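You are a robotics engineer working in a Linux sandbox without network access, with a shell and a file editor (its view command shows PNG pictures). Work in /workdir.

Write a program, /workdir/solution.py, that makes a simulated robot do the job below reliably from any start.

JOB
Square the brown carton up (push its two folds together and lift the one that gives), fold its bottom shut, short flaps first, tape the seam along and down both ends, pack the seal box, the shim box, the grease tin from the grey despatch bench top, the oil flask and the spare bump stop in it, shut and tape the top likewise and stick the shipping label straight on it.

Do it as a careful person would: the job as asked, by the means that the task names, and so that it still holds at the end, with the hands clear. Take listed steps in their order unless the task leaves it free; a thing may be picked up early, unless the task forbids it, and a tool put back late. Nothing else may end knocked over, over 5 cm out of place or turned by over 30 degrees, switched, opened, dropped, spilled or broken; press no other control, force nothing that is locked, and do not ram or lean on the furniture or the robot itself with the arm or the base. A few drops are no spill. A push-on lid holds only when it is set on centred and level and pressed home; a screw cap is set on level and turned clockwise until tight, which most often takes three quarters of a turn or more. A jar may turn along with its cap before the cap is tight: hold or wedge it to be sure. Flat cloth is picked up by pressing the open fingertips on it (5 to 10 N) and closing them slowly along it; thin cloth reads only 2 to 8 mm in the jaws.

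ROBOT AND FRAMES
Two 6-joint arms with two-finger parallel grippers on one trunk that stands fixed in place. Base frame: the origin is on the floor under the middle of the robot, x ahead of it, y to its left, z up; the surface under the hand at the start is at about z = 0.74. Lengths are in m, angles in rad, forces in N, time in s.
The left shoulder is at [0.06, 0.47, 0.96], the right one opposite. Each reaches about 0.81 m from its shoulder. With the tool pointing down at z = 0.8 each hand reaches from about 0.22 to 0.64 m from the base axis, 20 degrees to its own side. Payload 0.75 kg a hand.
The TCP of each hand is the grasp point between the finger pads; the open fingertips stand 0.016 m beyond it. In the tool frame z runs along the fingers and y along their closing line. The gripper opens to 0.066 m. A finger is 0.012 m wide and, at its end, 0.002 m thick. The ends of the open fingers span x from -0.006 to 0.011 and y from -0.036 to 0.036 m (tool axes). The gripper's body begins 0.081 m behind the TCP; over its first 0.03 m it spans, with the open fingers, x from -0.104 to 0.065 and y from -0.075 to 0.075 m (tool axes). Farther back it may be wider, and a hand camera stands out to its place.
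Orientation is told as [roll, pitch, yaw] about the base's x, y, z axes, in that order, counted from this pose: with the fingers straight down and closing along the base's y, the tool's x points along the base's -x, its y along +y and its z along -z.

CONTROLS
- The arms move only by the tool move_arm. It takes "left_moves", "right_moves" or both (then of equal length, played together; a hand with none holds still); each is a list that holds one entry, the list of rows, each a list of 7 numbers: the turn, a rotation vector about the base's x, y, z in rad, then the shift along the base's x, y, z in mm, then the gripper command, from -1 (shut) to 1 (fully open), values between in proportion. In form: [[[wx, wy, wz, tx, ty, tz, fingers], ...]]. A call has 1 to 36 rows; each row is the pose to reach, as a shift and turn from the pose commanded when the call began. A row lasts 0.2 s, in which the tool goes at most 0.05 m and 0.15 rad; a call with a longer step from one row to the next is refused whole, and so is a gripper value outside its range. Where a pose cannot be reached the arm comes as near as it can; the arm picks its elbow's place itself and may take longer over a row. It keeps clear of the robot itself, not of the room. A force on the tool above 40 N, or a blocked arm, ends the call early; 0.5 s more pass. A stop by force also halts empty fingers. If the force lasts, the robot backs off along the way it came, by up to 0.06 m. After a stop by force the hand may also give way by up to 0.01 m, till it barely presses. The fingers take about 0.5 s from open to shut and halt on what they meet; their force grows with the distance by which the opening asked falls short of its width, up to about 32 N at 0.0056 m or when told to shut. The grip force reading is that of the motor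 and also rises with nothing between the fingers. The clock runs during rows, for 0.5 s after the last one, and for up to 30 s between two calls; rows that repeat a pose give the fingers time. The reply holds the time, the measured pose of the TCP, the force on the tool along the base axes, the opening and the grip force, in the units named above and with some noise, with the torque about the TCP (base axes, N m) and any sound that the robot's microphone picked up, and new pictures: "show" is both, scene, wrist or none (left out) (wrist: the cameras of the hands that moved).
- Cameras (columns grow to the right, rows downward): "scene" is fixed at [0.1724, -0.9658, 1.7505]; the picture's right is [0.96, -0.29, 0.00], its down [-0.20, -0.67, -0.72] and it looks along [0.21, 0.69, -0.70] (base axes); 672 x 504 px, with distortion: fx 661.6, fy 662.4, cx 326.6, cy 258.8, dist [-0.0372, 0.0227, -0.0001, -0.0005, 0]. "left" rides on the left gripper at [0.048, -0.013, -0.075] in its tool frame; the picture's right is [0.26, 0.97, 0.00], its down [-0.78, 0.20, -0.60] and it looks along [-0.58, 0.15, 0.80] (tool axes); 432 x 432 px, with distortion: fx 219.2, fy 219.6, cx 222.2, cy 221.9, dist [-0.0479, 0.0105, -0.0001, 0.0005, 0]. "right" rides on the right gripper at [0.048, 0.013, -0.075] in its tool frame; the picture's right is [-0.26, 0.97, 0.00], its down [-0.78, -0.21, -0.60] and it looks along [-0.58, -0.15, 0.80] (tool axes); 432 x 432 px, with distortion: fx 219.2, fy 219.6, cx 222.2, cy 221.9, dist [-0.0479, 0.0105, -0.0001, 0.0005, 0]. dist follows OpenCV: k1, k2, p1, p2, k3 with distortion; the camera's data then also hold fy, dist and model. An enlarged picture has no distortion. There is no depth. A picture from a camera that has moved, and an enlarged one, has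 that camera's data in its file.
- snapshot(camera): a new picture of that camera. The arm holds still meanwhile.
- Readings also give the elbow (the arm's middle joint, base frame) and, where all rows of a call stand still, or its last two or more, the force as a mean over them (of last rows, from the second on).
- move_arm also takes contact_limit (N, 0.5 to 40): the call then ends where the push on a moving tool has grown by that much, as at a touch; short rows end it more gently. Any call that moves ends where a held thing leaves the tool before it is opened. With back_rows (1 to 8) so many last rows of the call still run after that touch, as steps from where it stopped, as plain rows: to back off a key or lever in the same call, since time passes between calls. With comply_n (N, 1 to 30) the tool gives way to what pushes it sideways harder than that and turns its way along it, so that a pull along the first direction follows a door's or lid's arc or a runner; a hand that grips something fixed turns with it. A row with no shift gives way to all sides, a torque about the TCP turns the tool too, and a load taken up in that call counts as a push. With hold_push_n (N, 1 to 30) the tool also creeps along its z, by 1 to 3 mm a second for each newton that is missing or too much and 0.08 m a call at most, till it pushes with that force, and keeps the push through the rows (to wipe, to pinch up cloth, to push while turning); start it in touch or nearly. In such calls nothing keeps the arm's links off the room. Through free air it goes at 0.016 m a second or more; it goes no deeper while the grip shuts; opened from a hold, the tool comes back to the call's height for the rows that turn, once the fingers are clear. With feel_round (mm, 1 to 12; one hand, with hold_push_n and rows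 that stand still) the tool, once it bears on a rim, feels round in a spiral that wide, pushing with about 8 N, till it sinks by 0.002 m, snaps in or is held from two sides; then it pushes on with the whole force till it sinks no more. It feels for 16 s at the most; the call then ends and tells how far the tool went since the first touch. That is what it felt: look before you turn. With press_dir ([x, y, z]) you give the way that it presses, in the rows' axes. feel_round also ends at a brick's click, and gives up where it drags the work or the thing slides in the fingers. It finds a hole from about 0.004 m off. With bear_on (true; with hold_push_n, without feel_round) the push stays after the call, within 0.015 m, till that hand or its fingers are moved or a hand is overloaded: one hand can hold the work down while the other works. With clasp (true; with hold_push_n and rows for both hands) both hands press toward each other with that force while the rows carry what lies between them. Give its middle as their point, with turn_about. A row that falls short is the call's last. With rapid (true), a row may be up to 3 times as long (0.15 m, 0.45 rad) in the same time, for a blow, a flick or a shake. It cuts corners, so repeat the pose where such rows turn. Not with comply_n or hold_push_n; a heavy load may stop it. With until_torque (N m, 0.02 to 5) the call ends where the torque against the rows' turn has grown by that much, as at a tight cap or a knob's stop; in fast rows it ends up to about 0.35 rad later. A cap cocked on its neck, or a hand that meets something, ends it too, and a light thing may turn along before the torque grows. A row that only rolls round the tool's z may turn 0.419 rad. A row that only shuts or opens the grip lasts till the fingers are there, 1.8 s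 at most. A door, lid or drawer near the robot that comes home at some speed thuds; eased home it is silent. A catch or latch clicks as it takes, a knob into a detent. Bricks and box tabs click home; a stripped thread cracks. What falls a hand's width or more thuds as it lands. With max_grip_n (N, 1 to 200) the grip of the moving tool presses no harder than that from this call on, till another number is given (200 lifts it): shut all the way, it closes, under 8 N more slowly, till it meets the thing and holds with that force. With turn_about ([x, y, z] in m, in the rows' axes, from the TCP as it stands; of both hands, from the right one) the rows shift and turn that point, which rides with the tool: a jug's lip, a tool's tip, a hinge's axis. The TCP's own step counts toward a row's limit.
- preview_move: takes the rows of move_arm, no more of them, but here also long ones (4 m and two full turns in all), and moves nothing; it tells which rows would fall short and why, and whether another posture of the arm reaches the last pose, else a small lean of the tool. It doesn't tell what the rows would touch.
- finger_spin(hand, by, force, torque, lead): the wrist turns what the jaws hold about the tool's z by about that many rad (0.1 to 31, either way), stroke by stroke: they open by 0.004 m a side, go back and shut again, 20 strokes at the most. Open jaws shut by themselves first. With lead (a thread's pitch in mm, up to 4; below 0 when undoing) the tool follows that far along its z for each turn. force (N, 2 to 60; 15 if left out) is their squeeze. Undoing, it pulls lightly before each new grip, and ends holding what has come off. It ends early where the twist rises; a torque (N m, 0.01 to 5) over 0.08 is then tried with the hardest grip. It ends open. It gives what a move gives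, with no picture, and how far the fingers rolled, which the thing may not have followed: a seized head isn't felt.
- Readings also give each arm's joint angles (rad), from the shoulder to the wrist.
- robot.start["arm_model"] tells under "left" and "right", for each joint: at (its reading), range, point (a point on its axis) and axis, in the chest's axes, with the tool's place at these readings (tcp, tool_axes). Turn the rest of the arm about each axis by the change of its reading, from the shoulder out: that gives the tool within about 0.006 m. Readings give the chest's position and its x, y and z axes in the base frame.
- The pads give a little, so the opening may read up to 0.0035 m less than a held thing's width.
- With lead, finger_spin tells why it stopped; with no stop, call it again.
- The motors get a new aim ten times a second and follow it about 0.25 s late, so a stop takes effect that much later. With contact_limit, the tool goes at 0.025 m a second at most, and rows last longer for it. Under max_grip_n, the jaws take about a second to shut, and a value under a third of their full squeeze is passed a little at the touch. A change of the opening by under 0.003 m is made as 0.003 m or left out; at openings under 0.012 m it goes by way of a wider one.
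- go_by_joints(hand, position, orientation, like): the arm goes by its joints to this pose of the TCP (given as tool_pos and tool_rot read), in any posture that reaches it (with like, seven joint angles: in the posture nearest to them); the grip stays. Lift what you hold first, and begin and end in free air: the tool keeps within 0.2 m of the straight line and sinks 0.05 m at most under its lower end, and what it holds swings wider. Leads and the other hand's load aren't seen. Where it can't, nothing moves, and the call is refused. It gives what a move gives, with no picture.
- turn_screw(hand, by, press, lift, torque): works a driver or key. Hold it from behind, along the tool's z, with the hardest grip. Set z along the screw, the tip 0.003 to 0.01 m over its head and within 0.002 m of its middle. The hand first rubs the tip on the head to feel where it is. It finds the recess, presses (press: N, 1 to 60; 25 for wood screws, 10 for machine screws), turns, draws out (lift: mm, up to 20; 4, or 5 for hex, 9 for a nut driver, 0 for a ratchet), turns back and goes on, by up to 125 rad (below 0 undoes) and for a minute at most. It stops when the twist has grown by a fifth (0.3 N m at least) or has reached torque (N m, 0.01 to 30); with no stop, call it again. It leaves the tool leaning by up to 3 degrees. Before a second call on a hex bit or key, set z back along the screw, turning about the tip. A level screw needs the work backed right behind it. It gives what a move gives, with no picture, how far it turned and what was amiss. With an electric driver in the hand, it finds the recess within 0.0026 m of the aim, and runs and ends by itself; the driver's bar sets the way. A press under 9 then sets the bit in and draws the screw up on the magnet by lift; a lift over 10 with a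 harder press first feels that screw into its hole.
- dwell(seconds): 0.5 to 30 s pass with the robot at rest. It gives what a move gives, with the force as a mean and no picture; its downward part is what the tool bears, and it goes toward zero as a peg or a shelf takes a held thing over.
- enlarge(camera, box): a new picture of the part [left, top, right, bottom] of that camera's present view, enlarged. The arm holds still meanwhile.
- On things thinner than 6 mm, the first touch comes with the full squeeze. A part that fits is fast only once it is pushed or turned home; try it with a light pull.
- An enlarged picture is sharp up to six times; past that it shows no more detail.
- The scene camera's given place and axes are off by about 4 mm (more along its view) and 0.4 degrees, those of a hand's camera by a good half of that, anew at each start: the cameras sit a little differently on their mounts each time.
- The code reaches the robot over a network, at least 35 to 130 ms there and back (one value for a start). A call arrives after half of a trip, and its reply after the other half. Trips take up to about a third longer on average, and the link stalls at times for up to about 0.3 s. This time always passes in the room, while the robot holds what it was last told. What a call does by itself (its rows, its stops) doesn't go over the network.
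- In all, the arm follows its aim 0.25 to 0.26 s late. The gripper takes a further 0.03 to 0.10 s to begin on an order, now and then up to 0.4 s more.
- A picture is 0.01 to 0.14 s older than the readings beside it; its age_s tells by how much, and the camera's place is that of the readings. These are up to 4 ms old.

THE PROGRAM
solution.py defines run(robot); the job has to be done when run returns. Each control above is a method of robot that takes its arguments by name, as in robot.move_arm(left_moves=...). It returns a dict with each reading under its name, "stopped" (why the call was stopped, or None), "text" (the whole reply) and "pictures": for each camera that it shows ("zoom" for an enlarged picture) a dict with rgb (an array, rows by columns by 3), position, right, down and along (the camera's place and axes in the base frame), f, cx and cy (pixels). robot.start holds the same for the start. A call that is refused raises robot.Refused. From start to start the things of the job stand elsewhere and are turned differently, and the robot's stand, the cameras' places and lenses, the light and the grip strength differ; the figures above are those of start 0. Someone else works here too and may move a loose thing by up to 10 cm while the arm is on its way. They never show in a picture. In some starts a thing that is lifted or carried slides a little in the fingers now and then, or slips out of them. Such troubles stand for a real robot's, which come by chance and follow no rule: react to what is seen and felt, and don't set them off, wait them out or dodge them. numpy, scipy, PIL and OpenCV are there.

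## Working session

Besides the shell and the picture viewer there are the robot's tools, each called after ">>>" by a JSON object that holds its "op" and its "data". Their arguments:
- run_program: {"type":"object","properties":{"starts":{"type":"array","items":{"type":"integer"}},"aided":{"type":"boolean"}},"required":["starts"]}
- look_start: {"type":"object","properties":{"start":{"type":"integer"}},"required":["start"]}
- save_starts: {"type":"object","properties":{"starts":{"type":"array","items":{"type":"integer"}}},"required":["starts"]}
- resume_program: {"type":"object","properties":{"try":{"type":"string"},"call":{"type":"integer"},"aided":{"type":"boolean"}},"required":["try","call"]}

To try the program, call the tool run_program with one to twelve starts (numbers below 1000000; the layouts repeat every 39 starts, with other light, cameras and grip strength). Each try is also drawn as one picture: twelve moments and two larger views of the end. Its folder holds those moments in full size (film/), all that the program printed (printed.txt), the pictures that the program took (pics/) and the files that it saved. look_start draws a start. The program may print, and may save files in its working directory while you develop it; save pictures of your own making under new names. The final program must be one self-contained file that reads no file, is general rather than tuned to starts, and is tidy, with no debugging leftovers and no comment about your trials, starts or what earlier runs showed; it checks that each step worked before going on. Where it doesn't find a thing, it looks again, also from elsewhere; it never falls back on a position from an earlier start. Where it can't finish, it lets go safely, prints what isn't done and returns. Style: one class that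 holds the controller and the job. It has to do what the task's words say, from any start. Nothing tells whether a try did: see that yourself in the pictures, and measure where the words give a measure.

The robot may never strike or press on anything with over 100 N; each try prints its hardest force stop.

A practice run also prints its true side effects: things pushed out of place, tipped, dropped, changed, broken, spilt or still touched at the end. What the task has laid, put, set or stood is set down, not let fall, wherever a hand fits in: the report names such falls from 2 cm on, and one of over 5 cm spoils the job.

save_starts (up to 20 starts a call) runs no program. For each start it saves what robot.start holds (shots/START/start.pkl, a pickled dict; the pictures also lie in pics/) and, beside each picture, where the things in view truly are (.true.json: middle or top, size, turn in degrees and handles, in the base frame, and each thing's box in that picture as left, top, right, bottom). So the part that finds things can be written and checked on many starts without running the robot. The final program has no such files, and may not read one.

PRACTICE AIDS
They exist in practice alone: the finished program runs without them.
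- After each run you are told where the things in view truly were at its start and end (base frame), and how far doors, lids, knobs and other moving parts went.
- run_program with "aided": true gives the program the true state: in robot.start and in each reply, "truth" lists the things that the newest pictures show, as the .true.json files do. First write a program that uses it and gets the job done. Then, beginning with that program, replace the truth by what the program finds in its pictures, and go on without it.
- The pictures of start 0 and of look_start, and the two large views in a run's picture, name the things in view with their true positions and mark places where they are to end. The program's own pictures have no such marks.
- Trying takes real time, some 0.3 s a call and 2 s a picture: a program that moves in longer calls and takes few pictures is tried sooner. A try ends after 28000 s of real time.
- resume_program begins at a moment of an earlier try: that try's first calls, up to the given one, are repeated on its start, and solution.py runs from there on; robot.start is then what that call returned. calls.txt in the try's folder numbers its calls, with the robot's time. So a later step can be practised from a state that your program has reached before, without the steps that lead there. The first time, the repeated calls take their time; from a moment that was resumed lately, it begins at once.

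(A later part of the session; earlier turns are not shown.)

```bash
cd /workdir && cat src/c_motion.py
```

```text
class Packer:
    """Moves the two arms, looks through the cameras and does the job."""

    def __init__(self, robot):
        self.robot = robot
        self.state = dict(robot.start)
        self.errors = {camera: np.zeros(18) for camera in CAMERAS}
        self.way = {hand: np.zeros(6) for hand in SIDE}
        self.grip = {hand: 1.0 for hand in SIDE}
        self.goal = {hand: self.tool(hand) for hand in SIDE}
        self.aim, self.command, self.places, self.held = {}, {}, {}, {}
        self.misses, self.gun_home, self.fold_pushes = [], None, cycle((16, 19, 14, 22))
        self.upset = self.barred = self.jammed = False
        self.blocks = {"bench": (pose([0.7, 0, 0.37]), [0.48, 2, 0.37]),
                       "stand": (pose([-0.2, 0, 0.415]), [0.383, 0.61, 0.415]),
                       "board": board(pose([0.53, -0.15, TABLE]), 0.45),
                       "unseen": (pose([0.45, -0.2, TABLE]), [0.3, 0.7, 0.085])}
        for hand in SIDE:
            self.blocks[hand + " shoulder"] = pose(shoulder(hand) - 0.04 * Z), [0.055, 0.055, 0.09]
            self.blocks[hand + " foot"] = pose(shoulder(hand) - 0.13 * Z), [0.104, 0.062, 0.055]
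        self.rest_free(SIDE)
        self.mount = {hand: inverse(self.reading(hand)) @ camera_pose(robot.start["pictures"][hand]) for hand in SIDE}
        self.grey = {camera: np.float32([140, 145, 155]) for camera in CAMERAS}

    # ------------------------------------------------------------ readings

    def call(self, name, **arguments):
        try:
            reply = getattr(self.robot, name)(**arguments)
        except self.robot.Refused as refusal:
            self.rest_free(SIDE)
            raise Trouble(f"a call was refused ({refusal})") from refusal
        self.state.update(reply)
        return reply

    def reading(self, hand):
        turn = Rotation.from_euler("xyz", self.state[hand + "_tool_rot"]).as_matrix()
        return pose(self.state[hand + "_tool_pos"], turn @ TOOL_DOWN)

    def joints(self, hand):
        return joints_for(hand, self.reading(hand))[0]

    def tool(self, hand):
        """Where the tool truly is."""
        return true_pose(hand, self.errors[hand], self.joints(hand))

    def posture(self, hand, frame, near=np.zeros(6)):
        """Joint readings at which the tool is truly at frame, and their margin."""
        errors = self.errors[hand]
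        joints, margin = joints_for(hand, inverse(arm_foot(hand, errors)) @ frame, near)
        return joints - errors[:6], margin

    def solve(self, hand, frame, near):
        joints, margin = self.posture(hand, frame, near)
        if margin < -0.1:
            raise Trouble(f"the {hand} arm cannot reach {frame[:3, 3].round(2)}")
        return joints

    # ------------------------------------------------------------ moving

    def rest_free(self, hands):
        """These hands touch nothing, so their readings tell where their commands lie."""
        for hand in hands:
            self.aim[hand] = self.joints(hand)
            self.command[hand] = forward(hand, self.aim[hand] + lag(hand, self.aim[hand], self.way[hand]))

    def play(self, rows, grip, **options):
        """Sends the arms through rows of joint angles."""
        self.grip.update(grip or {})
        for first in range(0, len(next(iter(rows.values()))), 36):
            moves = {}
            for hand in rows:
                start, steps = self.command[hand], []
                for joints in rows[hand][first:first + 36]:
                    self.way[hand] = np.clip(self.way[hand] + (joints - self.aim[hand]) / 0.002, -1, 1)
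                    step = difference(self.command[hand], forward(hand, joints + lag(hand, joints, self.way[hand])))
                    step /= max(1, np.linalg.norm(step[:3]) / 0.049, np.linalg.norm(step[3:]) / 0.148)
                    self.aim[hand], self.command[hand] = joints, nudged(self.command[hand], step)
                    step = difference(start, self.command[hand])
                    steps.append(np.r_[step[3:], 1000 * step[:3], self.grip[hand]].tolist())
                moves[hand + "_moves"] = [steps]
            reply = self.call("move_arm", **moves, **options)
            if reply["stopped"]:
                for hand in SIDE:
                    self.aim[hand], self.command[hand] = self.joints(hand), self.reading(hand)
                    self.goal[hand] = self.tool(hand)
                raise Trouble(f"a move was stopped ({reply['stopped']})")
            self.rest_free([hand for hand in rows if f"{hand} hand out of reach" in reply["text"]])

    def move(self, speed=0.15, spin=0.6, grip=None, rest=1, free=(), options=None, **paths):
        """Takes each named hand along straight lines through its pose or poses, both in step.

        The hands in free touch nothing at the end.
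        """
        paths = {hand: list(np.reshape(path, (-1, 4, 4))) for hand, path in paths.items()}
        legs = max([1] + [len(path) for path in paths.values()])
        for hand in grip or {}:
            paths.setdefault(hand, [self.goal[hand]] * legs)
        times, routes, rows = np.full(legs, 1e-3), {}, {}
        for hand, path in paths.items():
            routes[hand] = [true_pose(hand, self.errors[hand], self.aim[hand])] + path
            steps = np.array([difference(a, b) for a, b in zip(routes[hand], path)])
            times = np.max([times, np.linalg.norm(steps[:, :3], axis=1) / speed,
                            np.linalg.norm(steps[:, 3:], axis=1) / spin], axis=0)
        clock = np.linspace(0, times.sum(), int(times.sum() / 0.2) + 2)[1:]
        marks = np.r_[np.interp(clock, np.r_[0, np.cumsum(times)], np.arange(legs + 1)), [legs] * rest]
        for hand, route in routes.items():
            joints, rows[hand] = self.aim[hand], []
            for mark in marks:
                leg = min(int(mark), legs - 1)
                joints = self.solve(hand, blend(route[leg], route[leg + 1], mark - leg), joints)
                rows[hand].append(joints)
        self.goal.update({hand: path[-1] for hand, path in paths.items()})
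        self.play(rows, grip, **(options or {}))
        self.rest_free(free)

    def swing(self, grip=None, **targets):
        """Takes each named hand through free air by its joints to its pose."""
        ends, count = {}, 1
        self.goal.update(targets)
        for hand, frame in targets.items():
            start, end = self.aim[hand], self.solve(hand, frame, np.zeros(6))
            way = [forward(hand, joints) for joints in np.linspace(start, end, 11)]
            steps = np.array([difference(a, b) for a, b in zip(way, way[1:])])
            count = max(count, 10 * np.linalg.norm(steps[:, :3], axis=1).max() / 0.045,
                        10 * np.linalg.norm(steps[:, 3:], axis=1).max() / 0.14, np.abs(end - start).max() / 0.2)
            ends[hand] = start, end
        rows = {hand: [*np.linspace(start, end, int(count) + 2)[1:], end] for hand, (start, end) in ends.items()}
        self.play(rows, grip)
        self.rest_free(targets)

    def balls(self, hand, joints):
        """Middles and radii of balls that cover an arm and what it holds."""
        load = []
        if hand in self.held:
            name, frame = self.held[hand]
            load = [[*apply(frame, ball[:3]), ball[3]] for ball in thing_balls(name)]
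        middles, radii = arm_balls(hand, joints + self.errors[hand][:6], 0.033 * (self.grip[hand] + 1), load)
        return apply(arm_foot(hand, self.errors[hand]), middles), radii

    def clearance(self, hand, joints, other):
        """The gap between an arm and anything known on the bench or the other arm, at these joint angles of both."""
        middles, radii = self.balls(hand, joints)
        others, sizes = self.balls(OTHER[hand], other)
        gaps = np.linalg.norm(middles[:, None] - others, axis=2).T - sizes[:, None] - 0.02
        return (np.vstack([gaps] + [block_gap(block, middles) for block in self.blocks.values()]) - radii).min()

    def travel(self, grip=None, margin=0.025, **targets):
        """Takes each named hand straight up, over whatever lies between, and straight down to its pose."""
        starts, ends = {}, {}
        last = {**self.aim, **{hand: self.solve(hand, target, np.zeros(6)) for hand, target in targets.items()}}
        ways = {hand: np.linspace(self.aim[hand], last[hand], 15) for hand in SIDE}
        for hand, target in targets.items():
            best = None
            for up, down in sorted(np.ndindex(6, 6), key=sum):
                start = leaned(hand, shifted(self.goal[hand], 0.05 * up * Z)) if up else self.goal[hand]
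                end = leaned(hand, shifted(target, 0.05 * down * Z)) if down else target
                if min(room(hand, [start]) if up else 0, room(hand, [end, target])) < -0.05:
                    continue
                way = np.linspace(self.solve(hand, start, self.aim[hand]), self.solve(hand, end, np.zeros(6)), 15)
                gaps = np.array([self.clearance(hand, *both) for both in zip(way, ways[OTHER[hand]])])
                short = (np.minimum(margin, np.minimum(gaps[0] + RAMP, gaps[-1] + RAMP[::-1])) - gaps).max()
                lack = max(short, 0) + np.maximum(0.01 - gaps[[0, -1]], 0).sum() / 2
                if best is None or lack < best[0] - 0.001:
                    best = lack, short, start, end, way
                if lack == 0:
                    break
            if best is None or best[1] > margin:
                raise Trouble(f"the {hand} hand has no free way to {target[:3, 3].round(2)}")
            starts[hand], ends[hand], ways[hand] = best[2:]
        if any(starts[hand] is not self.goal[hand] for hand in targets):
            self.move(free=targets, speed=0.2, rest=0, **starts)
        self.swing(grip, **ends)
        if any(ends[hand] is not targets[hand] for hand in targets):
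            self.move(free=targets, **targets)

    def offset(self, hand):
        """Where the tool is, counted from its goal."""
        return (self.tool(hand) - self.goal[hand])[:3, 3]

    def settle(self, *hands):
        """Brings hands that touch nothing exactly to their goals."""
        for _ in range(2):
            off = [hand for hand in hands if np.linalg.norm(self.offset(hand)) > 0.002]
            if off:
                self.move(free=off, **{hand: self.goal[hand] for hand in off})

    def back_off(self, hand, distance):
        return leaned(hand, self.goal[hand] @ pose(-distance * Z))

    def raised(self, hand, height):
        return leaned(hand, shifted(self.goal[hand], height * Z))

    def back_and_up(self, hand, distance, height):
        return [self.back_off(hand, distance), leaned(hand, shifted(self.back_off(hand, distance), height * Z))]

    def span(self):
        """The distance between the two hands' fingertips."""
        return np.linalg.norm(apply(self.tool("left"), FINGERTIP) - apply(self.tool("right"), FINGERTIP))

    def opening(self, hand):
        return self.state[hand + "_opening"]
```

```bash
cd /workdir && cat src/g_tape.py && sed -n 120,255p src/b_vision.py
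```

```text
    # ------------------------------------------------------------ taping

    def right_gun(self):
        """Looks whether the tape gun has fallen on the rim of its roll, and if so tips it over on to its side."""
        views = self.overview()
        maps, grid = self.above(views, ["tape", "red"], TABLE + 0.05, (0.2, -0.9), (0.8, 0), 0.004)
        score, place = match(maps, grid, GUN_ON_RIM, np.arange(0, 360, 10) * DEG)
        if score < 1.25:
            return
        views, fits = views[:2] + self.views_of(place[:3, 3], ["right"]), []
        for side in (1, -1):
            x, score = fit_shape(views, [self.eye(view) for view in views],
                                 lambda x: tape_boxes(on_rim(slid(place, x), side)), ("tape", "red"), [0.02, 0.02, 0.2])
            fits.append((score, on_rim(slid(place, x), side)))
        gun = max(fits, key=lambda fit: fit[0])[1]
        self.places["tape gun"] = standing(*gun[:2, 3], bearing(gun[:, 0]), 0)
        self.blocks["tape gun"] = gun @ pose(0.029 * Z), [0.1535, 0.0625, 0.029]
        top = apply(gun, ROLL - 0.008 * Z) + 0.053 * Z
        touch = leaned("right", tip_pose(top, slope((top - shoulder("right")) * [1, 1, 0], 75 * DEG), -Z))
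        self.press_along(grip=-1, right=[touch, shifted(touch, -0.065 * gun[:3, 2])])

    def take_gun(self):
        """Raises the tape gun's handle in a light grip, so that it pivots to a steep lean, then grips it hard."""

        def ease(place, lean, tilt):
            grasp = gun_grasp(lean, tilt)
            way = [hovering("right", place @ grasp), place @ grasp @ pose(-0.04 * Z), *raising(place, grasp)]
            gaps = {name: self.gap("right", way[:3], [block])
                    for name, block in self.blocks.items() if name not in ("tape gun", "bench")}
            body = min(gaps.pop("stand"), gaps.pop("right shoulder"))
            tightest = min(room("right", way) / 0.18, body / 0.03, min(gaps.values()) / 0.01, 1)
            return tightest + 0.006 * lean - 0.015 * abs(tilt)

        def choose(place):
            places = [place] if self.gun_home is None else [place, self.gun_home]
            choices = product((40, 30, 20, 10, 0), (0, 8, -8, 15, -15))
            return gun_grasp(*max(choices, key=lambda angles: min(ease(frame, *angles) for frame in places)))

        if self.gun_home is not None:
            self.right_gun()
        self.spot("tape gun")
        grasp = self.pick("tape gun", "right", choose, 12)
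        if not self.holds("right"):
            self.release("right", 0.02)
            raise Trouble("the tape gun was not gripped")
        self.gun_home = self.places["tape gun"] if self.gun_home is None else self.gun_home
        self.gun_way, way = raising(self.gun_home, grasp), raising(self.places["tape gun"], grasp)
        self.move(speed=0.05, rest=3, right=way[1:-1])
        self.move(grip={"right": -1}, rest=6, options={"max_grip_n": 200})
        self.move(speed=0.08, free=["right"], right=[way[-1], leaned("right", shifted(way[-1], 0.05 * Z))])
        self.held["right"] = "tape gun", inverse(gun_grasp(GUN_LEAN))

    def sight_gun(self):
        """Holds the tape gun over the carton's far end, and sees how it has come to sit in the fingers."""
        for station in ((0.16, 0.105), (0.13, 0.095), (0.18, 0.12)):
            grasp = inverse(self.held["right"][1])
            self.travel(right=leaned("right", gun_frame(self.carton, *station, 90) @ grasp))
            views, tool = [self.picture("left"), self.picture("scene")], self.tool("right")
            eyes = [self.eye(view) for view in views]
            x, score = fit_shape(views, eyes, lambda x: tape_boxes(tool @ inverse(nudged(grasp, x))),
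                                 ("tape", "red"), [0.008, 0.002, 0.005, 0.01, 0.25, 0.01])
            if score > 0.4:
                self.held["right"] = "tape gun", inverse(nudged(grasp, x))
                return
        raise Trouble("the tape gun was not seen in the hand")

    def return_gun(self):
        """Lays the tape gun back; its head comes down first and turns it level in the fingers."""
        self.withdraw("left")
        self.travel(right=leaned("right", shifted(self.gun_way[-1], 0.03 * Z)))
        self.move(free=["right"], right=self.gun_way[:-3:-1])
        self.move(speed=0.035, right=self.gun_way[-3::-1])
        self.held["right"] = "tape gun", inverse(self.gun_way[0]) @ self.gun_home
        self.gun_home = None
        self.release("right", 0.022)
        self.move(free=["right"], right=self.back_and_up("right", 0.025, 0.1))

    def tidy_gun(self):
        """Takes the tape gun back to its place if it slipped out on the way there."""
        if self.gun_home is not None:
            self.take_gun()
            self.return_gun()

    def roll(self, *stations, speed=0.04):
        """Takes the gun's roller through stations of the carton, and gives where it got to.

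        A station is the roller's x and z, the gun's dip, and the push along x and along z.
        """
        gun, way = self.held["right"][1], []
        for x, z, dip, along, up in stations:
            frame = gun_frame(self.carton, x + 0.001 * along, z + 0.0005 * up, dip) @ inverse(gun)
            way.append(pressed("right", frame, self.carton[:3, :3] @ [along, 0, up], apply(gun, ROLLER)))
        self.move(speed=speed, right=way)
        return apply(inverse(self.carton) @ self.tool("right") @ gun, ROLLER)

    def tape_far_end(self):
        """Rolls the tape up the far end, feeling for the wall and its edge, and on to the top.

        Where the push pries the fingers apart, the hand goes on by as much, so that the roller still presses enough.
        """
        self.roll((AT_END + 0.022, AT_TOP + 0.025, 90, 0, 0), (AT_END + 0.018, 0.016, 90, 0, 0), speed=0.08)
        self.rest_free(["right"])
        wall = self.roll((AT_END + 0.005, 0.009, 90, 0, 0), (AT_END, 0.009, 90, -2.5, 0), speed=0.025)[0]
        pried = np.clip(wall - 0.005 - self.roll((wall, 0.009, 90, -4.5, 0), speed=0.03)[0], 0, 0.007)
        self.roll(*[(wall - pried, z + pried / 2, 90, -4.5, 0) for z in (0.009, 0.045)], speed=0.03)
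        for z in np.arange(-0.012, 0.015, 0.005):
            if self.roll((wall, AT_TOP + z, 90, -3.5, 0), speed=0.03)[0] < wall - 0.023:
                break
        self.roll((wall - 0.027, AT_TOP, 88, 0, -7), speed=0.025)
        if self.roll((0.04, AT_TOP, 80, -1, -8))[0] > 0.075:
            raise Trouble("the roller does not run along the seam")

    def tape_near_end(self):
        """Rolls the tape on along the seam and down the near end, and cuts it there."""
        level = self.roll((-0.03, AT_TOP, 60, -1, -7), (-0.08, AT_TOP, 36, -1, -6.5), (-0.1, AT_TOP, 35, -1, -6.5))[2]
        for x in np.arange(-0.115, -0.165, -0.005):
            x, _, z = self.roll((x, AT_TOP, 35, -1, -6), speed=0.03)
            if z < level - 0.0065:
                break
        else:
            raise Trouble("the roller did not get over the near edge")
        wall = self.roll((x, 0.044, 35, 1, 0), (x + 0.003, 0.044, 35, 3, 0), speed=0.03)[0]
        pried = self.roll((wall, 0.044, 35, 5, 0), (wall, 0.028, 35, 5, 0), speed=0.03)[0] - wall
        low = np.clip(0.007 + 1.4 * pried, 0.015, 0.023)
        self.roll((wall, low, 35, 5, 0), speed=0.03)
        self.roll((wall, low, 56, 3.5, 0))
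        self.roll((-0.16, low, 56, 0, 0), (-0.162, 0.095, 56, 0, 0), (-0.07, 0.125, 66, 0, 0), speed=0.06)
        self.rest_free(["right"])

    def run_tape(self):
        """Tapes the seam and both ends, while the left hand holds the carton: astride the seam, then beside it."""
        carton = self.carton
        self.tape_far_end()
        lifted = on_long_flap("left", carton, 90, -0.012)
        self.move(speed=0.06, free=["left"], left=[lifted, shifted(lifted, carton[:3, :3] @ [-0.02, 0, 0.028])])
        self.move(free=["left"], left=beside_seam(carton, -0.025))
        self.move(speed=0.05, left=[beside_seam(carton, 0.003), pressed("left", beside_seam(carton, 0.003), -12 * Z)])
        self.tape_near_end()
        away = leaned("left", shifted(beside_seam(carton, 0), 0.08 * Z + 0.05 * carton[:3, 1]))
        self.move(speed=0.06, free=["left"], left=[beside_seam(carton, -0.012), away])

    def tape_shares(self):
        """How much of the far end's upper part, of the seam and of the near end's upper part is seen to be taped."""
        carton, views = self.carton, []
        for hand, end in (("right", 1), ("left", -1)):
            target = apply(carton, [end * (LENGTH / 2 - 0.01), 0, ON_END - 0.01])
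            steps = [(0.17, 0.04, 0.17), (0.15, 0.1, 0.17), (0.12, 0.16, 0.17), (0.09, 0.16, 0.22)]
            places = [target + carton[:3, :3] @ [end * out, SIDE[hand] * aside, up] for out, aside, up in steps]
            views += self.look(hand, target, places)
        views.append(self.picture("scene"))
        down = np.linspace([LENGTH / 2 + CARD, 0, ON_END - 0.012], [LENGTH / 2 + CARD, 0, ON_END - 0.036], 6)
        seam = np.linspace([-0.106, 0, ON_END], [0.106, 0, ON_END], 40)
        shares = []
        for line, normal in ((down, X), (seam, Z), (down * [-1, 1, 1], -X)):
            points = apply(carton, line[:, None] + np.array([-0.006, 0.006, -0.06, -0.05, 0.05, 0.06])[:, None] * Y)
            taped = np.zeros((len(line), 2), bool)
            for view in views:
                eye = self.eye(view)
                if unit(eye[:3, 3] - points[0, 0]) @ carton[:3, :3] @ normal > 0.15:
                    saturation = sample(view["saturation"], project(view, eye, points))
                    taped |= saturation[:, :2] > max(0.45, np.median(saturation[:, 2:]) + 0.1)
            shares.append(taped.all(axis=1).mean())
        return np.array(shares)

    def taped(self):
        return self.flaps[[0, 2]].min() > 75 * DEG and (self.tape_shares() >= [0.8, 0.92, 0.8]).all()

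    def seal(self):
        """Folds the long flaps over the short ones and tapes them."""
        if self.taped():
            return
        if self.jammed:
            self.shift(packing, self.pack_place)
            self.fold_short_flaps()
        self.shift(taping, self.work_place)
        self.fold_long_flaps()
        self.take_gun()
        self.sight_gun()
        self.run_tape()
        self.return_gun()
        self.locate(corner=0.03, flaps=0.02)
        if not self.taped():
            raise Trouble("the tape does not cover the seam and both ends")
    best = np.clip(weighted.argmax(axis=1), 1, fall.shape[1] - 2)
    before, peak, after = (fall[np.arange(len(best)), best + k] for k in (-1, 0, 1))
    offset = steps[6:-6][best] + np.clip(0.25 * (before - after) / np.minimum(before - 2 * peak + after, -1e-6), -1, 1)
    return np.where((peak > 0.04) & (before > 0) & (after > 0), offset, np.nan)


def fit_outline(views, scene, spread, reaches, start=None):
    """Fits a warm coloured thing's outline to views. scene(x) gives its boxes and the cameras' poses.

    Returns x, whose parts lie about 0 by spread, and the share of the visible outline that fits.
    """
    x, spread = np.zeros(len(spread)) if start is None else np.array(start, float), np.array(spread, float)
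    for reach in reaches:
        (boxes, eyes), edges, count = scene(x), [], 0
        for view, eye in zip(views, eyes):
            which, spots, pixels, normals = outline(view, eye, boxes)
            scale = view["lens"][0, 0] / np.linalg.norm(boxes[0].mean(axis=0) - eye[:3, 3])
            offsets = warm_edges(view, pixels, normals, max(2.0, round(reach * scale)))
            found = np.isfinite(offsets)
            pixels = pixels + normals * offsets[:, None]
            edges.append((which[found], spots[found], pixels[found], normals[found], scale))
            count += len(found)

        def misfit(guess):
            (boxes, eyes), gaps = scene(guess), []
            for view, eye, (which, spots, pixels, normals, scale) in zip(views, eyes, edges):
                drawn = project(view, eye, box_points(boxes, which, spots))
                gaps.append(((drawn - pixels) * normals).sum(axis=1) / scale)
            return np.concatenate(gaps)

        for _ in range(3):
            gaps = misfit(x)
            slopes = np.array([misfit(x + step) - gaps for step in np.diag(1e-3 * spread)]).T / 1e-3
            weights = 1 / (1 + (4 * gaps / reach) ** 2) / (0.6 * reach) ** 2
            normal = slopes.T @ (weights[:, None] * slopes) + np.eye(len(x))
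            x -= spread * np.linalg.solve(normal, slopes.T @ (weights * gaps) + x / spread)
    return x, np.sum(np.abs(misfit(x)) < 0.002) / max(count, 20)


def search(score, spread, rounds=7, count=60):
    """Seeks the best scoring x near 0 by ever narrower random draws."""
    chance, x, spread = np.random.default_rng(0), np.zeros(len(spread)), np.array(spread, float)
    for _ in range(rounds):
        draws = np.r_[[x], x + spread * chance.normal(size=(count, len(x)))]
        best = draws[np.argsort([-score(draw) for draw in draws])[:count // 6]]
        x, spread = best.mean(axis=0), 0.3 * spread + 0.7 * best.std(axis=0)
    return x


def fit_shape(views, eyes, boxes, colours, spread):
    """Finds x so that boxes(x) fit a thing of these colours in the views.

    Gives x and how much more of that colour lies just inside their outline than just outside it, 1 at best.
    """
    middle = boxes(np.zeros(len(spread)))[0].mean(axis=0)
    scales = [np.linalg.norm(eye[:3, 3] - middle) / view["lens"][0, 0] for view, eye in zip(views, eyes)]
    paints = [np.minimum(sum(view[colour] for colour in colours), 1) for view in views]
    areas = [view["known"] * scale**2 for view, scale in zip(views, scales)]
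    worth = [(paint - 0.5) * area for paint, area in zip(paints, areas)]

    def cover(x):
        shape = boxes(x)
        return sum(cv2.sumElems(part * silhouette(view, eye, shape))[0] for view, eye, part in zip(views, eyes, worth))

    def contrast(x):
        sums = np.full((2, 2), 1e-6)
        for view, eye, scale, paint, area in zip(views, eyes, scales, paints, areas):
            mask = silhouette(view, eye, boxes(x))
            for total, side in zip(sums, (mask, 1 - mask)):
                rim = np.abs(cv2.distanceTransform(side, cv2.DIST_L2, 3) * scale - 0.009) < 0.006
                total += (paint * area)[rim].sum(), area[rim].sum()
        return sums[0, 0] / sums[0, 1] - sums[1, 0] / sums[1, 1]

    fits = [fit_outline(views, lambda x: (boxes(x), eyes), spread, (0.02, 0.01, 0.005, 0.003), start)
            for start in (None, search(cover, spread))]
    return max(((x, contrast(x), share) for x, share in fits), key=lambda fit: fit[1] + fit[2])[:2]


def camera_shift(views):
    """How far a hand's camera sits from its given place, judged by the open fingertips in its views."""
    value = np.median([view["value"] for view in views], axis=0)
    mount = np.mean([view["mount"] for view in views], axis=0)
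    offsets = np.array([-4, -2, -1, 1, 2, 4])

    def contrast(shift):
        total = 0
        for side in (-1, 1):
            ends = project(views[0], shifted(mount, shift), FINGER_EDGES * [1, side, 1])
            for start, end in zip(ends, ends[1:]):
                across = offsets[:, None, None] * side * unit((end - start)[::-1] * [-1, 1])
                total += np.sum(sample(value, np.linspace(start, end, 12)[1:-1] + across).T / offsets)
        return total

    return search(contrast, [0.003] * 3, rounds=10)


def from_above(views, eyes, names, height, low, high, step):
    """The views' mean of each named map on a level plane, and the plane's points."""
    grid = level_grid(low, high, step, height)
    sums, total = np.zeros((len(names), *grid.shape[:2]), np.float32), np.zeros(grid.shape[:2], np.float32)
    for view, eye in zip(views, eyes):
        pixels = project(view, eye, grid).astype(np.float32)
        distance = np.linalg.norm(grid - eye[:3, 3], axis=2)
        weight = cv2.remap(view["known"], pixels, None, cv2.INTER_LINEAR) * ((eye[2, 3] - height) / distance) ** 4
        weight *= np.minimum(view["lens"][0, 0] / distance / 1000, 1.5) ** 2
        sums += [weight * cv2.remap(view[name], pixels, None, cv2.INTER_LINEAR) for name in names]
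        total += weight
    return dict(zip(names, sums / (total + 1e-4))), grid


def patch(shape, points):
    """Which points lie in a disc or a rectangle."""
    local = points - shape[:2]
    return np.linalg.norm(local, axis=-1) < shape[2] if len(shape) == 3 else (np.abs(local) < shape[2:]).all(axis=-1)


def match(maps, grid, pattern, angles, border=0.0):
    """The best place for a pattern in maps from above, at least border inside of them: its score and its frame."""
    step = grid[1, 0, 0] - grid[0, 0, 0]
    inner = tuple(slice(int(border / step), count - int(border / step)) for count in grid.shape[:2])
    size = max(np.linalg.norm(shape[:2]) + np.linalg.norm(shape[2:]) for _, _, shape, *_ in pattern)
    line = step * np.arange(-int(size / step), int(size / step) + 1)
    best = -np.inf, None
    for angle in angles:
        points = np.stack(np.meshgrid(line, line, indexing="ij"), -1) @ rot(Z * angle)[:2, :2]
        kernels = {}
        for name, weight, shape, *holes in pattern:
            part = patch(np.array(shape), points) & ~np.any([patch(np.array(hole), points) for hole in holes], axis=0)
            kernels[name] = kernels.get(name, 0) + weight * part / part.sum()
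        score = sum(cv2.filter2D(maps[name], -1, kernel, borderType=cv2.BORDER_REPLICATE)
                    for name, kernel in kernels.items())[inner]
        if score.max() > best[0]:
            best = score.max(), pose(grid[inner][np.unravel_index(score.argmax(), score.shape)], rot(Z * angle))
    return best
```

```bash
cd /workdir && cat dev/j.py dev/k5.py tmp/t91.py cfg.sh mk.sh; ls runs | tail -30; grep -n "def into_slot" -A22 src/a_poses.py; grep -n "def press_along" -A25 src/f_carton.py; grep -n "def hand_axes" -A8 src/a_poses.py
```

```text
from lab import *
import traceback,functools
CFG=json.load(open('/workdir/dev/cfg.json'))
TN={'label':'shipping label','tape gun':'red tape gun'}
def where(e): return [f'{x.name}' for x in traceback.extract_tb(e.__traceback__) if '_cls' in x.filename][-5:]
class J(Lab):
    verbose=False
    def call(s,name,**k):
        r=Packer.call(s,name,**k); s.n+=1; s.take(r); s.raw=r
        ex=[l[:200] for l in r['text'].split('\n') if not l.startswith(('time_s','left_','right_','chest','left joints','right joints','taken','stops so')) and name!='enlarge']
        if ex and not r.get('stopped'): s.p('text',*ex)
        if name=='move_arm':
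            F={h:np.linalg.norm(r[h+'_force']) for h in SIDE}
            who=['',*[x.name for x in traceback.extract_stack() if '_cls' in x.filename and x.name not in('move','play','swing','roll','call','<lambda>')]][-1]
            if (s.verbose and who!='travel') or max(F.values())>30: s.st(' ',who,f'{s.span():.4f}')
            if who in CFG.get('film',[]): s.film()
            if who in CFG.get('wrist',[]): s.tag=who; s.picture('left'); s.tag=''
        return r
    def move(s,**k):
        who=['',*[x.name for x in traceback.extract_stack() if '_cls' in x.filename and x.name not in('roll',)]][-1]
        P={h:np.reshape(k[h],(-1,4,4)) for h in SIDE if h in k}; n=max([1]+[len(p) for p in P.values()]); st=CFG.get('split',{}).get(who)
        if not st or n==1: return super().move(**k)
        for i in range(0,n,st): super().move(**{**k,**{h:p[i:i+st] for h,p in P.items()},'free':k.get('free',()) if i+st>=n else ()})
    def film(s):
        P=s.carton[:3,3]; r=CFG.get('r',.24); keep=dict(s.state); s.truth={}
        if not hasattr(s,'sc'): s.sc={k:v for k,v in s.robot.snapshot(camera='scene')['pictures']['scene'].items() if k not in('rgb','truth')}; s.n+=1
        q=apply(inverse(camera_pose(s.sc)),P); u=q[:2]/q[2]*s.sc['f']+[s.sc['cx'],s.sc['cy']]; w=r/q[2]*s.sc['f']; u=np.clip(u,w,[672-w,504-w])
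        s.call('enlarge',camera='scene',box=[int(a) for a in np.r_[u-w,u+w]]); C,th,f=s.tell('   film',())
        if C is not None: s.p('      tips',*[(apply(inverse(C)@s.tool(h),FINGERTIP)*1e3).round(0) for h in SIDE])
    def locate(s,*a,**k):
        before=s.carton; s.truth={k:v for k,v in s.truth.items() if not any(w in k for w in('wall','flap','carton'))}; s.tag='locate'
        try: super().locate(*a,**k)
        finally:
            C,th,f=s.true_carton(); s.tag=''
            if C is not None:
                if C[:3,2]@s.carton[:3,2]<0: C=C@pose(axes=rot(X*np.pi)); f=f[[6,5,4,7,2,1,0,3]]; th=np.pi-th
                d=difference(C,s.carton)*[1e3,1e3,1e3,57.3,57.3,57.3]; m=difference(before,s.carton)*[1e3,1e3,1e3,57.3,57.3,57.3]
                s.p('locate',s.carton[:2,3],f'{bearing(s.carton[:,0])/DEG:.0f} err',d.round(0)[[0,1,2,5]],'moved',m.round(0)[[0,1,5]],f'th {s.corner/DEG:.0f}/{th/DEG:.0f}',(s.flaps[:4]/DEG).round(0).astype(int),(f/DEG).round(0).astype(int))
        s.p(f'  share {LAST[0]:.2f}')
    def find_near(s,name,views,*a,**k):
        P=super().find_near(name,views,*a,**k); t=s.truth.get(TN.get(name,name))
        if P is None: s.p('find',name,'NONE',t and t['centre'])
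        elif t: s.p('find',name,P[:2,3],f'{bearing(P[:,0])/DEG:.0f} err',((P[:2,3]-t['centre'][:2])*1e3).round(0),f"{wrap(bearing(P[:,0])/DEG-t['yaw']-90*(name=='label'),180):.0f}" if 'tin' not in name and 'bump' not in name else '',f"tilt {t['tilt']}" if t['tilt'] else '')
        return P
    gun_home=None; upset=barred=jammed=False; misses=[]; fold_pushes=cycle(CFG.get("pushes",(16,19,14,22)))
    def note_trouble(s,e):
        s.p('RECOVER',str(e).replace('a move was stopped (stopped in ','').replace('; the commanded pose is now the measured one)','').replace('(the readings are from after the stop)',''),where(e)); s.st(); s.upset=True
        d={k:v for k,v in s.__dict__.items() if k not in NOSAVE and not callable(v)}; d['state']={k:v for k,v in s.state.items() if k!='pictures'}; pickle.dump(d,open(f'ck_t{s.n}.pkl','wb'))
        s.count=getattr(s,'count',0)+1
        if CFG.get('fatal') and s.count>=CFG['fatal']: raise KeyboardInterrupt
    def plan(s):
        t=time.time(); super().plan(); f=lambda P:f'({P[0,3]:.2f},{P[1,3]:.2f},{bearing(P[:,0])/DEG:.0f})'
        s.p('plan',f(s.fold_place),f(s.work_place),f(s.pack_place),f'slide {s.slide} t{time.time()-t:.0f} edges {s.near_edge:.2f} {s.left_edge:.2f} fit',[round(s.misfit(w(p),("label","tape gun","board","stand"))*1e3) for w,p in ((partial(squaring,slide=s.slide),s.fold_place),(taping,s.work_place),(packing,s.pack_place))])
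    def set_down(s,hand,place):
        s.p('set_down',hand,s.held[hand][0],place[:2,3]); return super().set_down(hand,place)
    def release(s,hand,*a):
        n=s.held[hand][0]
        if n in SLOTS and not a and 'carton' in s.blocks and s.tool(hand)[2,3]<.85 and s.flaps[4]>1:
            s.truth.pop(n,0); s.call('snapshot',camera='left'); t=s.truth.get(n)
            if t: s.p('DROP',n[:4],f"{(t['centre'][2]-TABLE-.0075-SLOTS[n][0][2]-THINGS[n][2]/2)*1e3:.0f} t{t['tilt']:.0f} e{s.offset(hand)[2]*1e3:.0f}")
        return super().release(hand,*a)
    def gun_true(s,guess):
        t=s.truth['red tape gun']; hb=np.array([.1535,.0625,.029])
        def res(x):
            G=nudged(guess,x); R=G[:3,:3]
            return np.r_[(apply(G,[0,0,.029])-t['centre'])*1e3,(apply(G,[-.094,-.0165,.029])-t['handles'][0])*1e3,np.degrees(np.arccos(np.clip(R[2,2],-1,1)))-t['tilt'],
              np.degrees(wrap(np.arctan2(R[1,0],R[0,0])-DEG*t['yaw']))*np.hypot(R[0,0],R[1,0]),(2*np.abs(R[2])@hb-np.diff(t['foot_top_z'])[0])*500,x[3:]]
        return nudged(guess,least_squares(res,np.zeros(6)).x)
    def gun_note(s,tag):
        if 'red tape gun' in s.fresh:
            G=s.gun_true(s.tool('right')@s.held['right'][1]); g=inverse(G)@s.tool('right')
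            s.p(tag,'gun in hand',(difference(gun_grasp(52),g)*[1e3,1e3,1e3,57.3,57.3,57.3]).round(1)); return inverse(g)
    def sight_gun(s):
        s.tag='gun'
        try: super().sight_gun(); share=LAST[0]
        finally: s.tag=''
        g=inverse(s.held['right'][1]); T=s.tool('right')@s.held['right'][1]; e=''
        if 'red tape gun' in s.truth: G=s.gun_true(T); e=((apply(T,ROLLER)-apply(G,ROLLER))@s.carton[:3,:3]*1e3).round(0),(rotvec(T@inverse(G))@s.carton[:3,:3]/DEG).round(0)
        s.p(f'sight {share:.2f}',(difference(gun_grasp(40),g)*[1e3,1e3,1e3,57.3,57.3,57.3]).round(1),'err',e)
    def roll(s,*st,**k):
        r=super().roll(*st,**k)
        if CFG.get('rolls'): s.p('  roll',np.round(st[-1],3),'->',(r*1e3).round(0),f"o{s.opening('right'):.4f}")
        if CFG.get('rolls',0)>1: s.true_roller()
        return r
    def true_roller(s):
        s.truth={}; s.picture('scene'); C,_,_=s.true_carton()
        if C[2,2]<0: C=C@pose(axes=rot(X*np.pi))
        if C[:3,0]@s.carton[:3,0]<0: C=C@pose(axes=rot(Z*np.pi))
        G=inverse(C)@s.gun_true(s.tool('right')@s.held['right'][1])
        D=inverse(s.carton)@C
        s.p('      true roller',(apply(G,ROLLER)*1e3).round(0),'dip',round(np.degrees(np.arctan2(-G[2,0],G[0,0]))),'axle',(G[:3,2]).round(2),'carton',(D[:3,3]*1e3).round(0),f'{bearing(D[:,0])/DEG:.1f}')
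    def tape_shares(s):
        s.tag='tape'; r=super().tape_shares(); s.tag=''; s.p('tape',r); return r
    def label_turn(s):
        s.tag='label'; r=super().label_turn(); s.tag=''; t=s.truth.get('shipping label'); s.p('label',r,t and (t['centre'],t['yaw'],t['tilt'])); return r
if CFG.get('patch'): exec(compile(open(f"/workdir/dev/{CFG['patch']}.py").read(),'patch_cls','exec'))
def run(robot):
    res=CFG.get('resume'); s=J(robot,resume=res); go=not res; s.verbose=False
    try:
        for name,(_,step,*a) in zip('survey clear square stand short1 bottom gun1 turn seal shim grease oil spare short2 top label gun2'.split(),s.steps()):
            if go:
                s.verbose=name in CFG.get('verbose',[]); t=time.time(); s.attempt(step,*a); s.ck(name,f'real {time.time()-t:.0f}')
                if name==CFG.get('stop'): break
            go=go or name==res[1]
        s.withdraw(*SIDE); s.p('END')
    except Trouble as e: s.p('TROUBLE',e,where(e)); s.st()
    except KeyboardInterrupt: pass
    except Exception: s.p(traceback.format_exc()[-1500:])
    s.save()
from j import *
def around_views(s,name,c):
    hand=min(SIDE,key=lambda h:np.linalg.norm(c-shoulder(h))-.03*SIDE[h]); way=bearing(shoulder(hand)-c); s.tag=name
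    for aside,near,height in ((0,.04,.25),(1.2,.13,.3),(-1.2,.13,.3)):
        s.look(hand,c,[c+(near+out)*heading(way+aside)+height*Z for out in (0,.04,.08,.13,.18,-.09)])
    s.tag=''; s.picture('scene')
def drop(s,name,rng):
    s.spot(name); P=s.places[name]
    for hand in SIDE:
        G=s.grasps(name,hand,P,[0,10,25,40],s.around(name))
        if G: break
    else: s.p('skip',name); return
    s.withdraw(OTHER[hand]); s.take_item(name,hand,lambda p:G[0])
    for _ in range(200):
        at=P[:3,3]+[0,0,rng.uniform(.1,.15)]; at[:2]+=(np.array([.42,.15])-at[:2])*.3
        z=slope(heading(bearing(at-shoulder(hand))+rng.uniform(-.8,.8)),rng.uniform(-20,40)*DEG)
        T=pose(at,axes(z,rot(z*rng.uniform(-3,3))@-Z)); q,m=joints_for(hand,T)
        up=(T@s.held[hand][1])[2,2]
        if m>.1 and s.clearance(hand,q,s.aim[OTHER[hand]])>.02 and up<(-.3 if _<150 and rng.random()<.9 and name=='grease tin' else .4): break
    else: s.set_down(hand,P); return
    s.travel(**{hand:T}); s.move(grip={hand:1},rest=4); s.move(**{hand:s.back_off(hand,.05)}); s.move(**{hand:s.raised(hand,.1)}); return hand
def flip(s,place,side):
    tail=apply(place,[-.138,-.0165*side,.027]); home=s.places['tape gun']; end=apply(home,[-.138,-.0165,.027]); ahead=home[:3,0]
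    T=max((tip_pose(tail,slope(place[:3,0],dip*DEG),sg*place[:3,0]) for dip in (90,70,110,50,130) for sg in (1,-1)),key=lambda T:s.merit('right',T,s.around('tape gun')))
    sg=np.sign(T[:3,0]@place[:3,0]); s.p('merit',s.merit('right',T,s.around('tape gun')),sg)
    s.travel(grip={'right':.5},right=hovering('right',T)); s.move(speed=.05,right=T); s.move(grip={'right':-1},rest=6,options={'max_grip_n':20}); s.st('grip')
    over=end+.1*ahead+.3*Z
    s.move(speed=.1,free=['right'],right=[shifted(T,.12*Z),tip_pose(over,-Z,sg*place[:3,0])]); s.st('up'); s.picture('scene'); s.p(s.truth['red tape gun'])
    s.swing(right=tip_pose(over,-Z,-sg*ahead)); s.call('dwell',seconds=1); s.picture('scene'); s.p(s.truth['red tape gun'])
    s.move(speed=.06,right=[tip_pose(p,-Z,-sg*ahead) for p in (over-.035*Z,end+.24*Z,end)]); s.st('down')
    s.move(grip={'right':.5},rest=3); s.move(free=['right'],right=s.raised('right',.12)); s.picture('scene'); s.p(s.truth['red tape gun'])
def run(robot):
    s=J(robot); rng=np.random.default_rng(int(robot.start['left_tool_pos'][0]*1e4))
    try:
        s.survey(); s.plan(); s.ck('survey'); s.views=[]
        try:
            s.spot('tape gun'); flip(s,s.places['tape gun'],1); around_views(s,'tape gun',s.places['tape gun'][:3,3]); s.withdraw('right'); s.ck('gun')
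        except Trouble as e: s.p('TROUBLE',e,where(e)); s.held={}; s.let_go()
        for name in SLOTS:
            try:
                hand=drop(s,name,rng)
                if not hand: continue
                del s.held[hand]; s.withdraw(hand); s.picture('scene'); t=s.truth[name]; c=np.array(t['centre'])
                s.p(name,'to',t['centre'],'tilt',t['tilt'],'h',round(t['foot_top_z'][1]-t['foot_top_z'][0],3))
                if c[2]<.7: continue
                s.places[name]=standing(*c[:2],t['yaw']*DEG,0); s.blocks[name]=thing_block(name,s.places[name]); around_views(s,name,c)
            except Trouble as e: s.p('TROUBLE',name,e,where(e)); s.held={}; s.let_go()
        s.withdraw(*SIDE); s.ck('dropped')
    except Exception: s.p(traceback.format_exc()[-1500:])
    s.save()
import sys; sys.path.insert(0,'/workdir/dev')
from lab import *
def samples(pat='155_*'):
    for d in sorted(glob.glob('/workdir/runs/'+pat)):
        s=Replay(os.path.basename(d)); group=[]
        for v in s.saved+[dict(tag='')]:
            if v['tag'] in SLOTS: group.append(v)
            elif group:
                name=group[0]['tag']; t=next((g['truth'][name] for g in group if name in g['truth']),None)
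                if t: yield s,name,t,group
                group=[]
if __name__=='__main__':
    ims=[]
    for s,name,t,group in samples(*sys.argv[1:2]):
        if t['tilt']<20: continue
        for v in group[:2]:
            w=s.get(v); im=rgb_of(w); u=project(w,s.eye(w),np.array(t['centre'])); 
            c=cv2.getRectSubPix(im,(90,90),tuple(map(float,u))); c=cv2.resize(c,None,fx=2,fy=2,interpolation=cv2.INTER_CUBIC)
            cv2.putText(c,f"{name[:4]} {t['tilt']}",(2,12),0,.45,(255,255,0),1); ims.append(c)
    sheet(ims,8)
#!/bin/bash
echo "$1" > /workdir/dev/cfg.json; /workdir/mk.sh j
#!/bin/bash
printf "import sys\nsys.dont_write_bytecode=True\nsys.path.insert(0,'/workdir/dev')\nfrom $1 import run\n" > /workdir/solution.py
138_start43
139_start43
140_start43
141_start43
142_start43
143_start43
144_start43
145_start43
146_start39
146_start40
146_start41
146_start42
146_start43
146_start45
146_start47
146_start64
147_start41
148_start41
149_start40
150_start40
151_start41
152_start41
153_start40
154_start40
155_start0
155_start3
155_start8
156_start1
156_start2
156_start6
147:def into_slot(carton, name, held=None):
148-    """The way of the tool down to an item's place in the carton, for an item held at that frame of the tool.
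149-
150-    The hand is tilted and weaves, so that its fingers and the two ends of its rail pass the flaps' edges in turn.
151-    """
152-    (x, y, z), lean = SLOTS[name]
153-    turn, half = hand_axes(lean, 24 * np.sign(y)), np.array(THINGS[name][:3]) * [1, 1, 0.5]
154-    held = pose(FINGERTIP, hand_axes(lean, 0).T) @ pose(-half[2] * Z) if held is None else held
155-    middle = turn @ apply(held, half[2] * Z)
156-    end = np.array([x - middle[0], y - turn[1] @ FINGERTIP, z - CREASE[1] + half @ [0, 0.4, 0.91] - middle[2]])
157-    rail = ON_FLAPS + 0.083 * turn[2, 2]
158-    weave = [(-0.01, ON_FLAPS + 0.06), (-0.01, ON_FLAPS + 0.015), (0.011, rail + 0.058), (0.011, rail + 0.022),
159-             (-0.011, rail + 0.002), (-0.011, rail - 0.036), (0, end[2] + 0.008), (0, end[2])]
160-    return [carton @ pose([end[0], end[1] + aside * np.sign(y), max(height, end[2])], turn) for aside, height in weave]
161-
162-
163-def pinching(frame, point, dip, swing):
164-    """A hand with one finger under and one over a sheet that slopes by dip, swung aside in that plane (degrees)."""
165-    return frame @ pose(point, axes(slope(X, dip * DEG), Y) @ rot(Y * swing * DEG)) @ pose(-FINGERTIP)
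166-
167-
168-def peeling(label, swing):
169-    """The left hand's way to the label's edge that overhangs the feeder, and up from there."""
21:    def press_along(self, grip=1, **paths):
22-        """Presses the fingertips on a thing and draws it along their paths, leading on by as much as the arms trail."""
23-        press = {"hold_push_n": 6 / len(paths)}
24-
25-        def over(end, height):
26-            return {hand: leaned(hand, shifted(path[end], height * Z)) for hand, path in paths.items()}
27-
28-        self.travel(grip=dict.fromkeys(paths, grip), **over(0, 0.04))
29-        self.move(speed=0.05, free=paths, **{hand: shifted(path[0], 0.006 * Z) for hand, path in paths.items()})
30-        self.move(speed=0.015, rest=10, options=press, **{hand: path[0] for hand, path in paths.items()})
31-        first = {hand: self.offset(hand) for hand in paths}
32-        self.move(speed=0.06, spin=0.3, options=press, **{hand: path[1:] for hand, path in paths.items()})
33-        leads = {hand: (first[hand] - self.offset(hand)) * [1, 1, 0] for hand in paths}
34-        self.move(speed=0.04, options=press, **{hand: shifted(path[-1], leads[hand]) for hand, path in paths.items()})
35-        ways_up = {hand: [shifted(paths[hand][-1], 0.003 * Z), end] for hand, end in over(-1, 0.06).items()}
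36-        self.move(speed=0.06, free=paths, **ways_up)
37-
38-    def drag(self):
39-        """Slides the flat carton to the place for squaring, with both hands if the left one reaches it."""
40-        aim = self.fold_place
41-        for slack in (0.006, 0.008, 0.012, 0.016, 0.02, 0.02, 0.025):
42-            if self.suits(partial(squaring, slide=self.slide), self.left_fold(), self.fold_place, slack):
43-                return
44-            way = self.drag_way(aim)
45-            paths = {"left": on_blank("left", way, 0.045), "right": on_blank("right", way, 0.33)}
46-            if min(-frame[2, 2] for frame in paths["left"]) < np.sin(55 * DEG):
142:def hand_axes(lean, tilt):
143-    """A tool that points down, leans back about its closing line and tilts sideways (degrees)."""
144-    return rot(X * tilt * DEG) @ axes(slope(X, (90 - lean) * DEG), -X)
145-
146-
147-def into_slot(carton, name, held=None):
148-    """The way of the tool down to an item's place in the carton, for an item held at that frame of the tool.
149-
150-    The hand is tilted and weaves, so that its fingers and the two ends of its rail pass the flaps' edges in turn.
```

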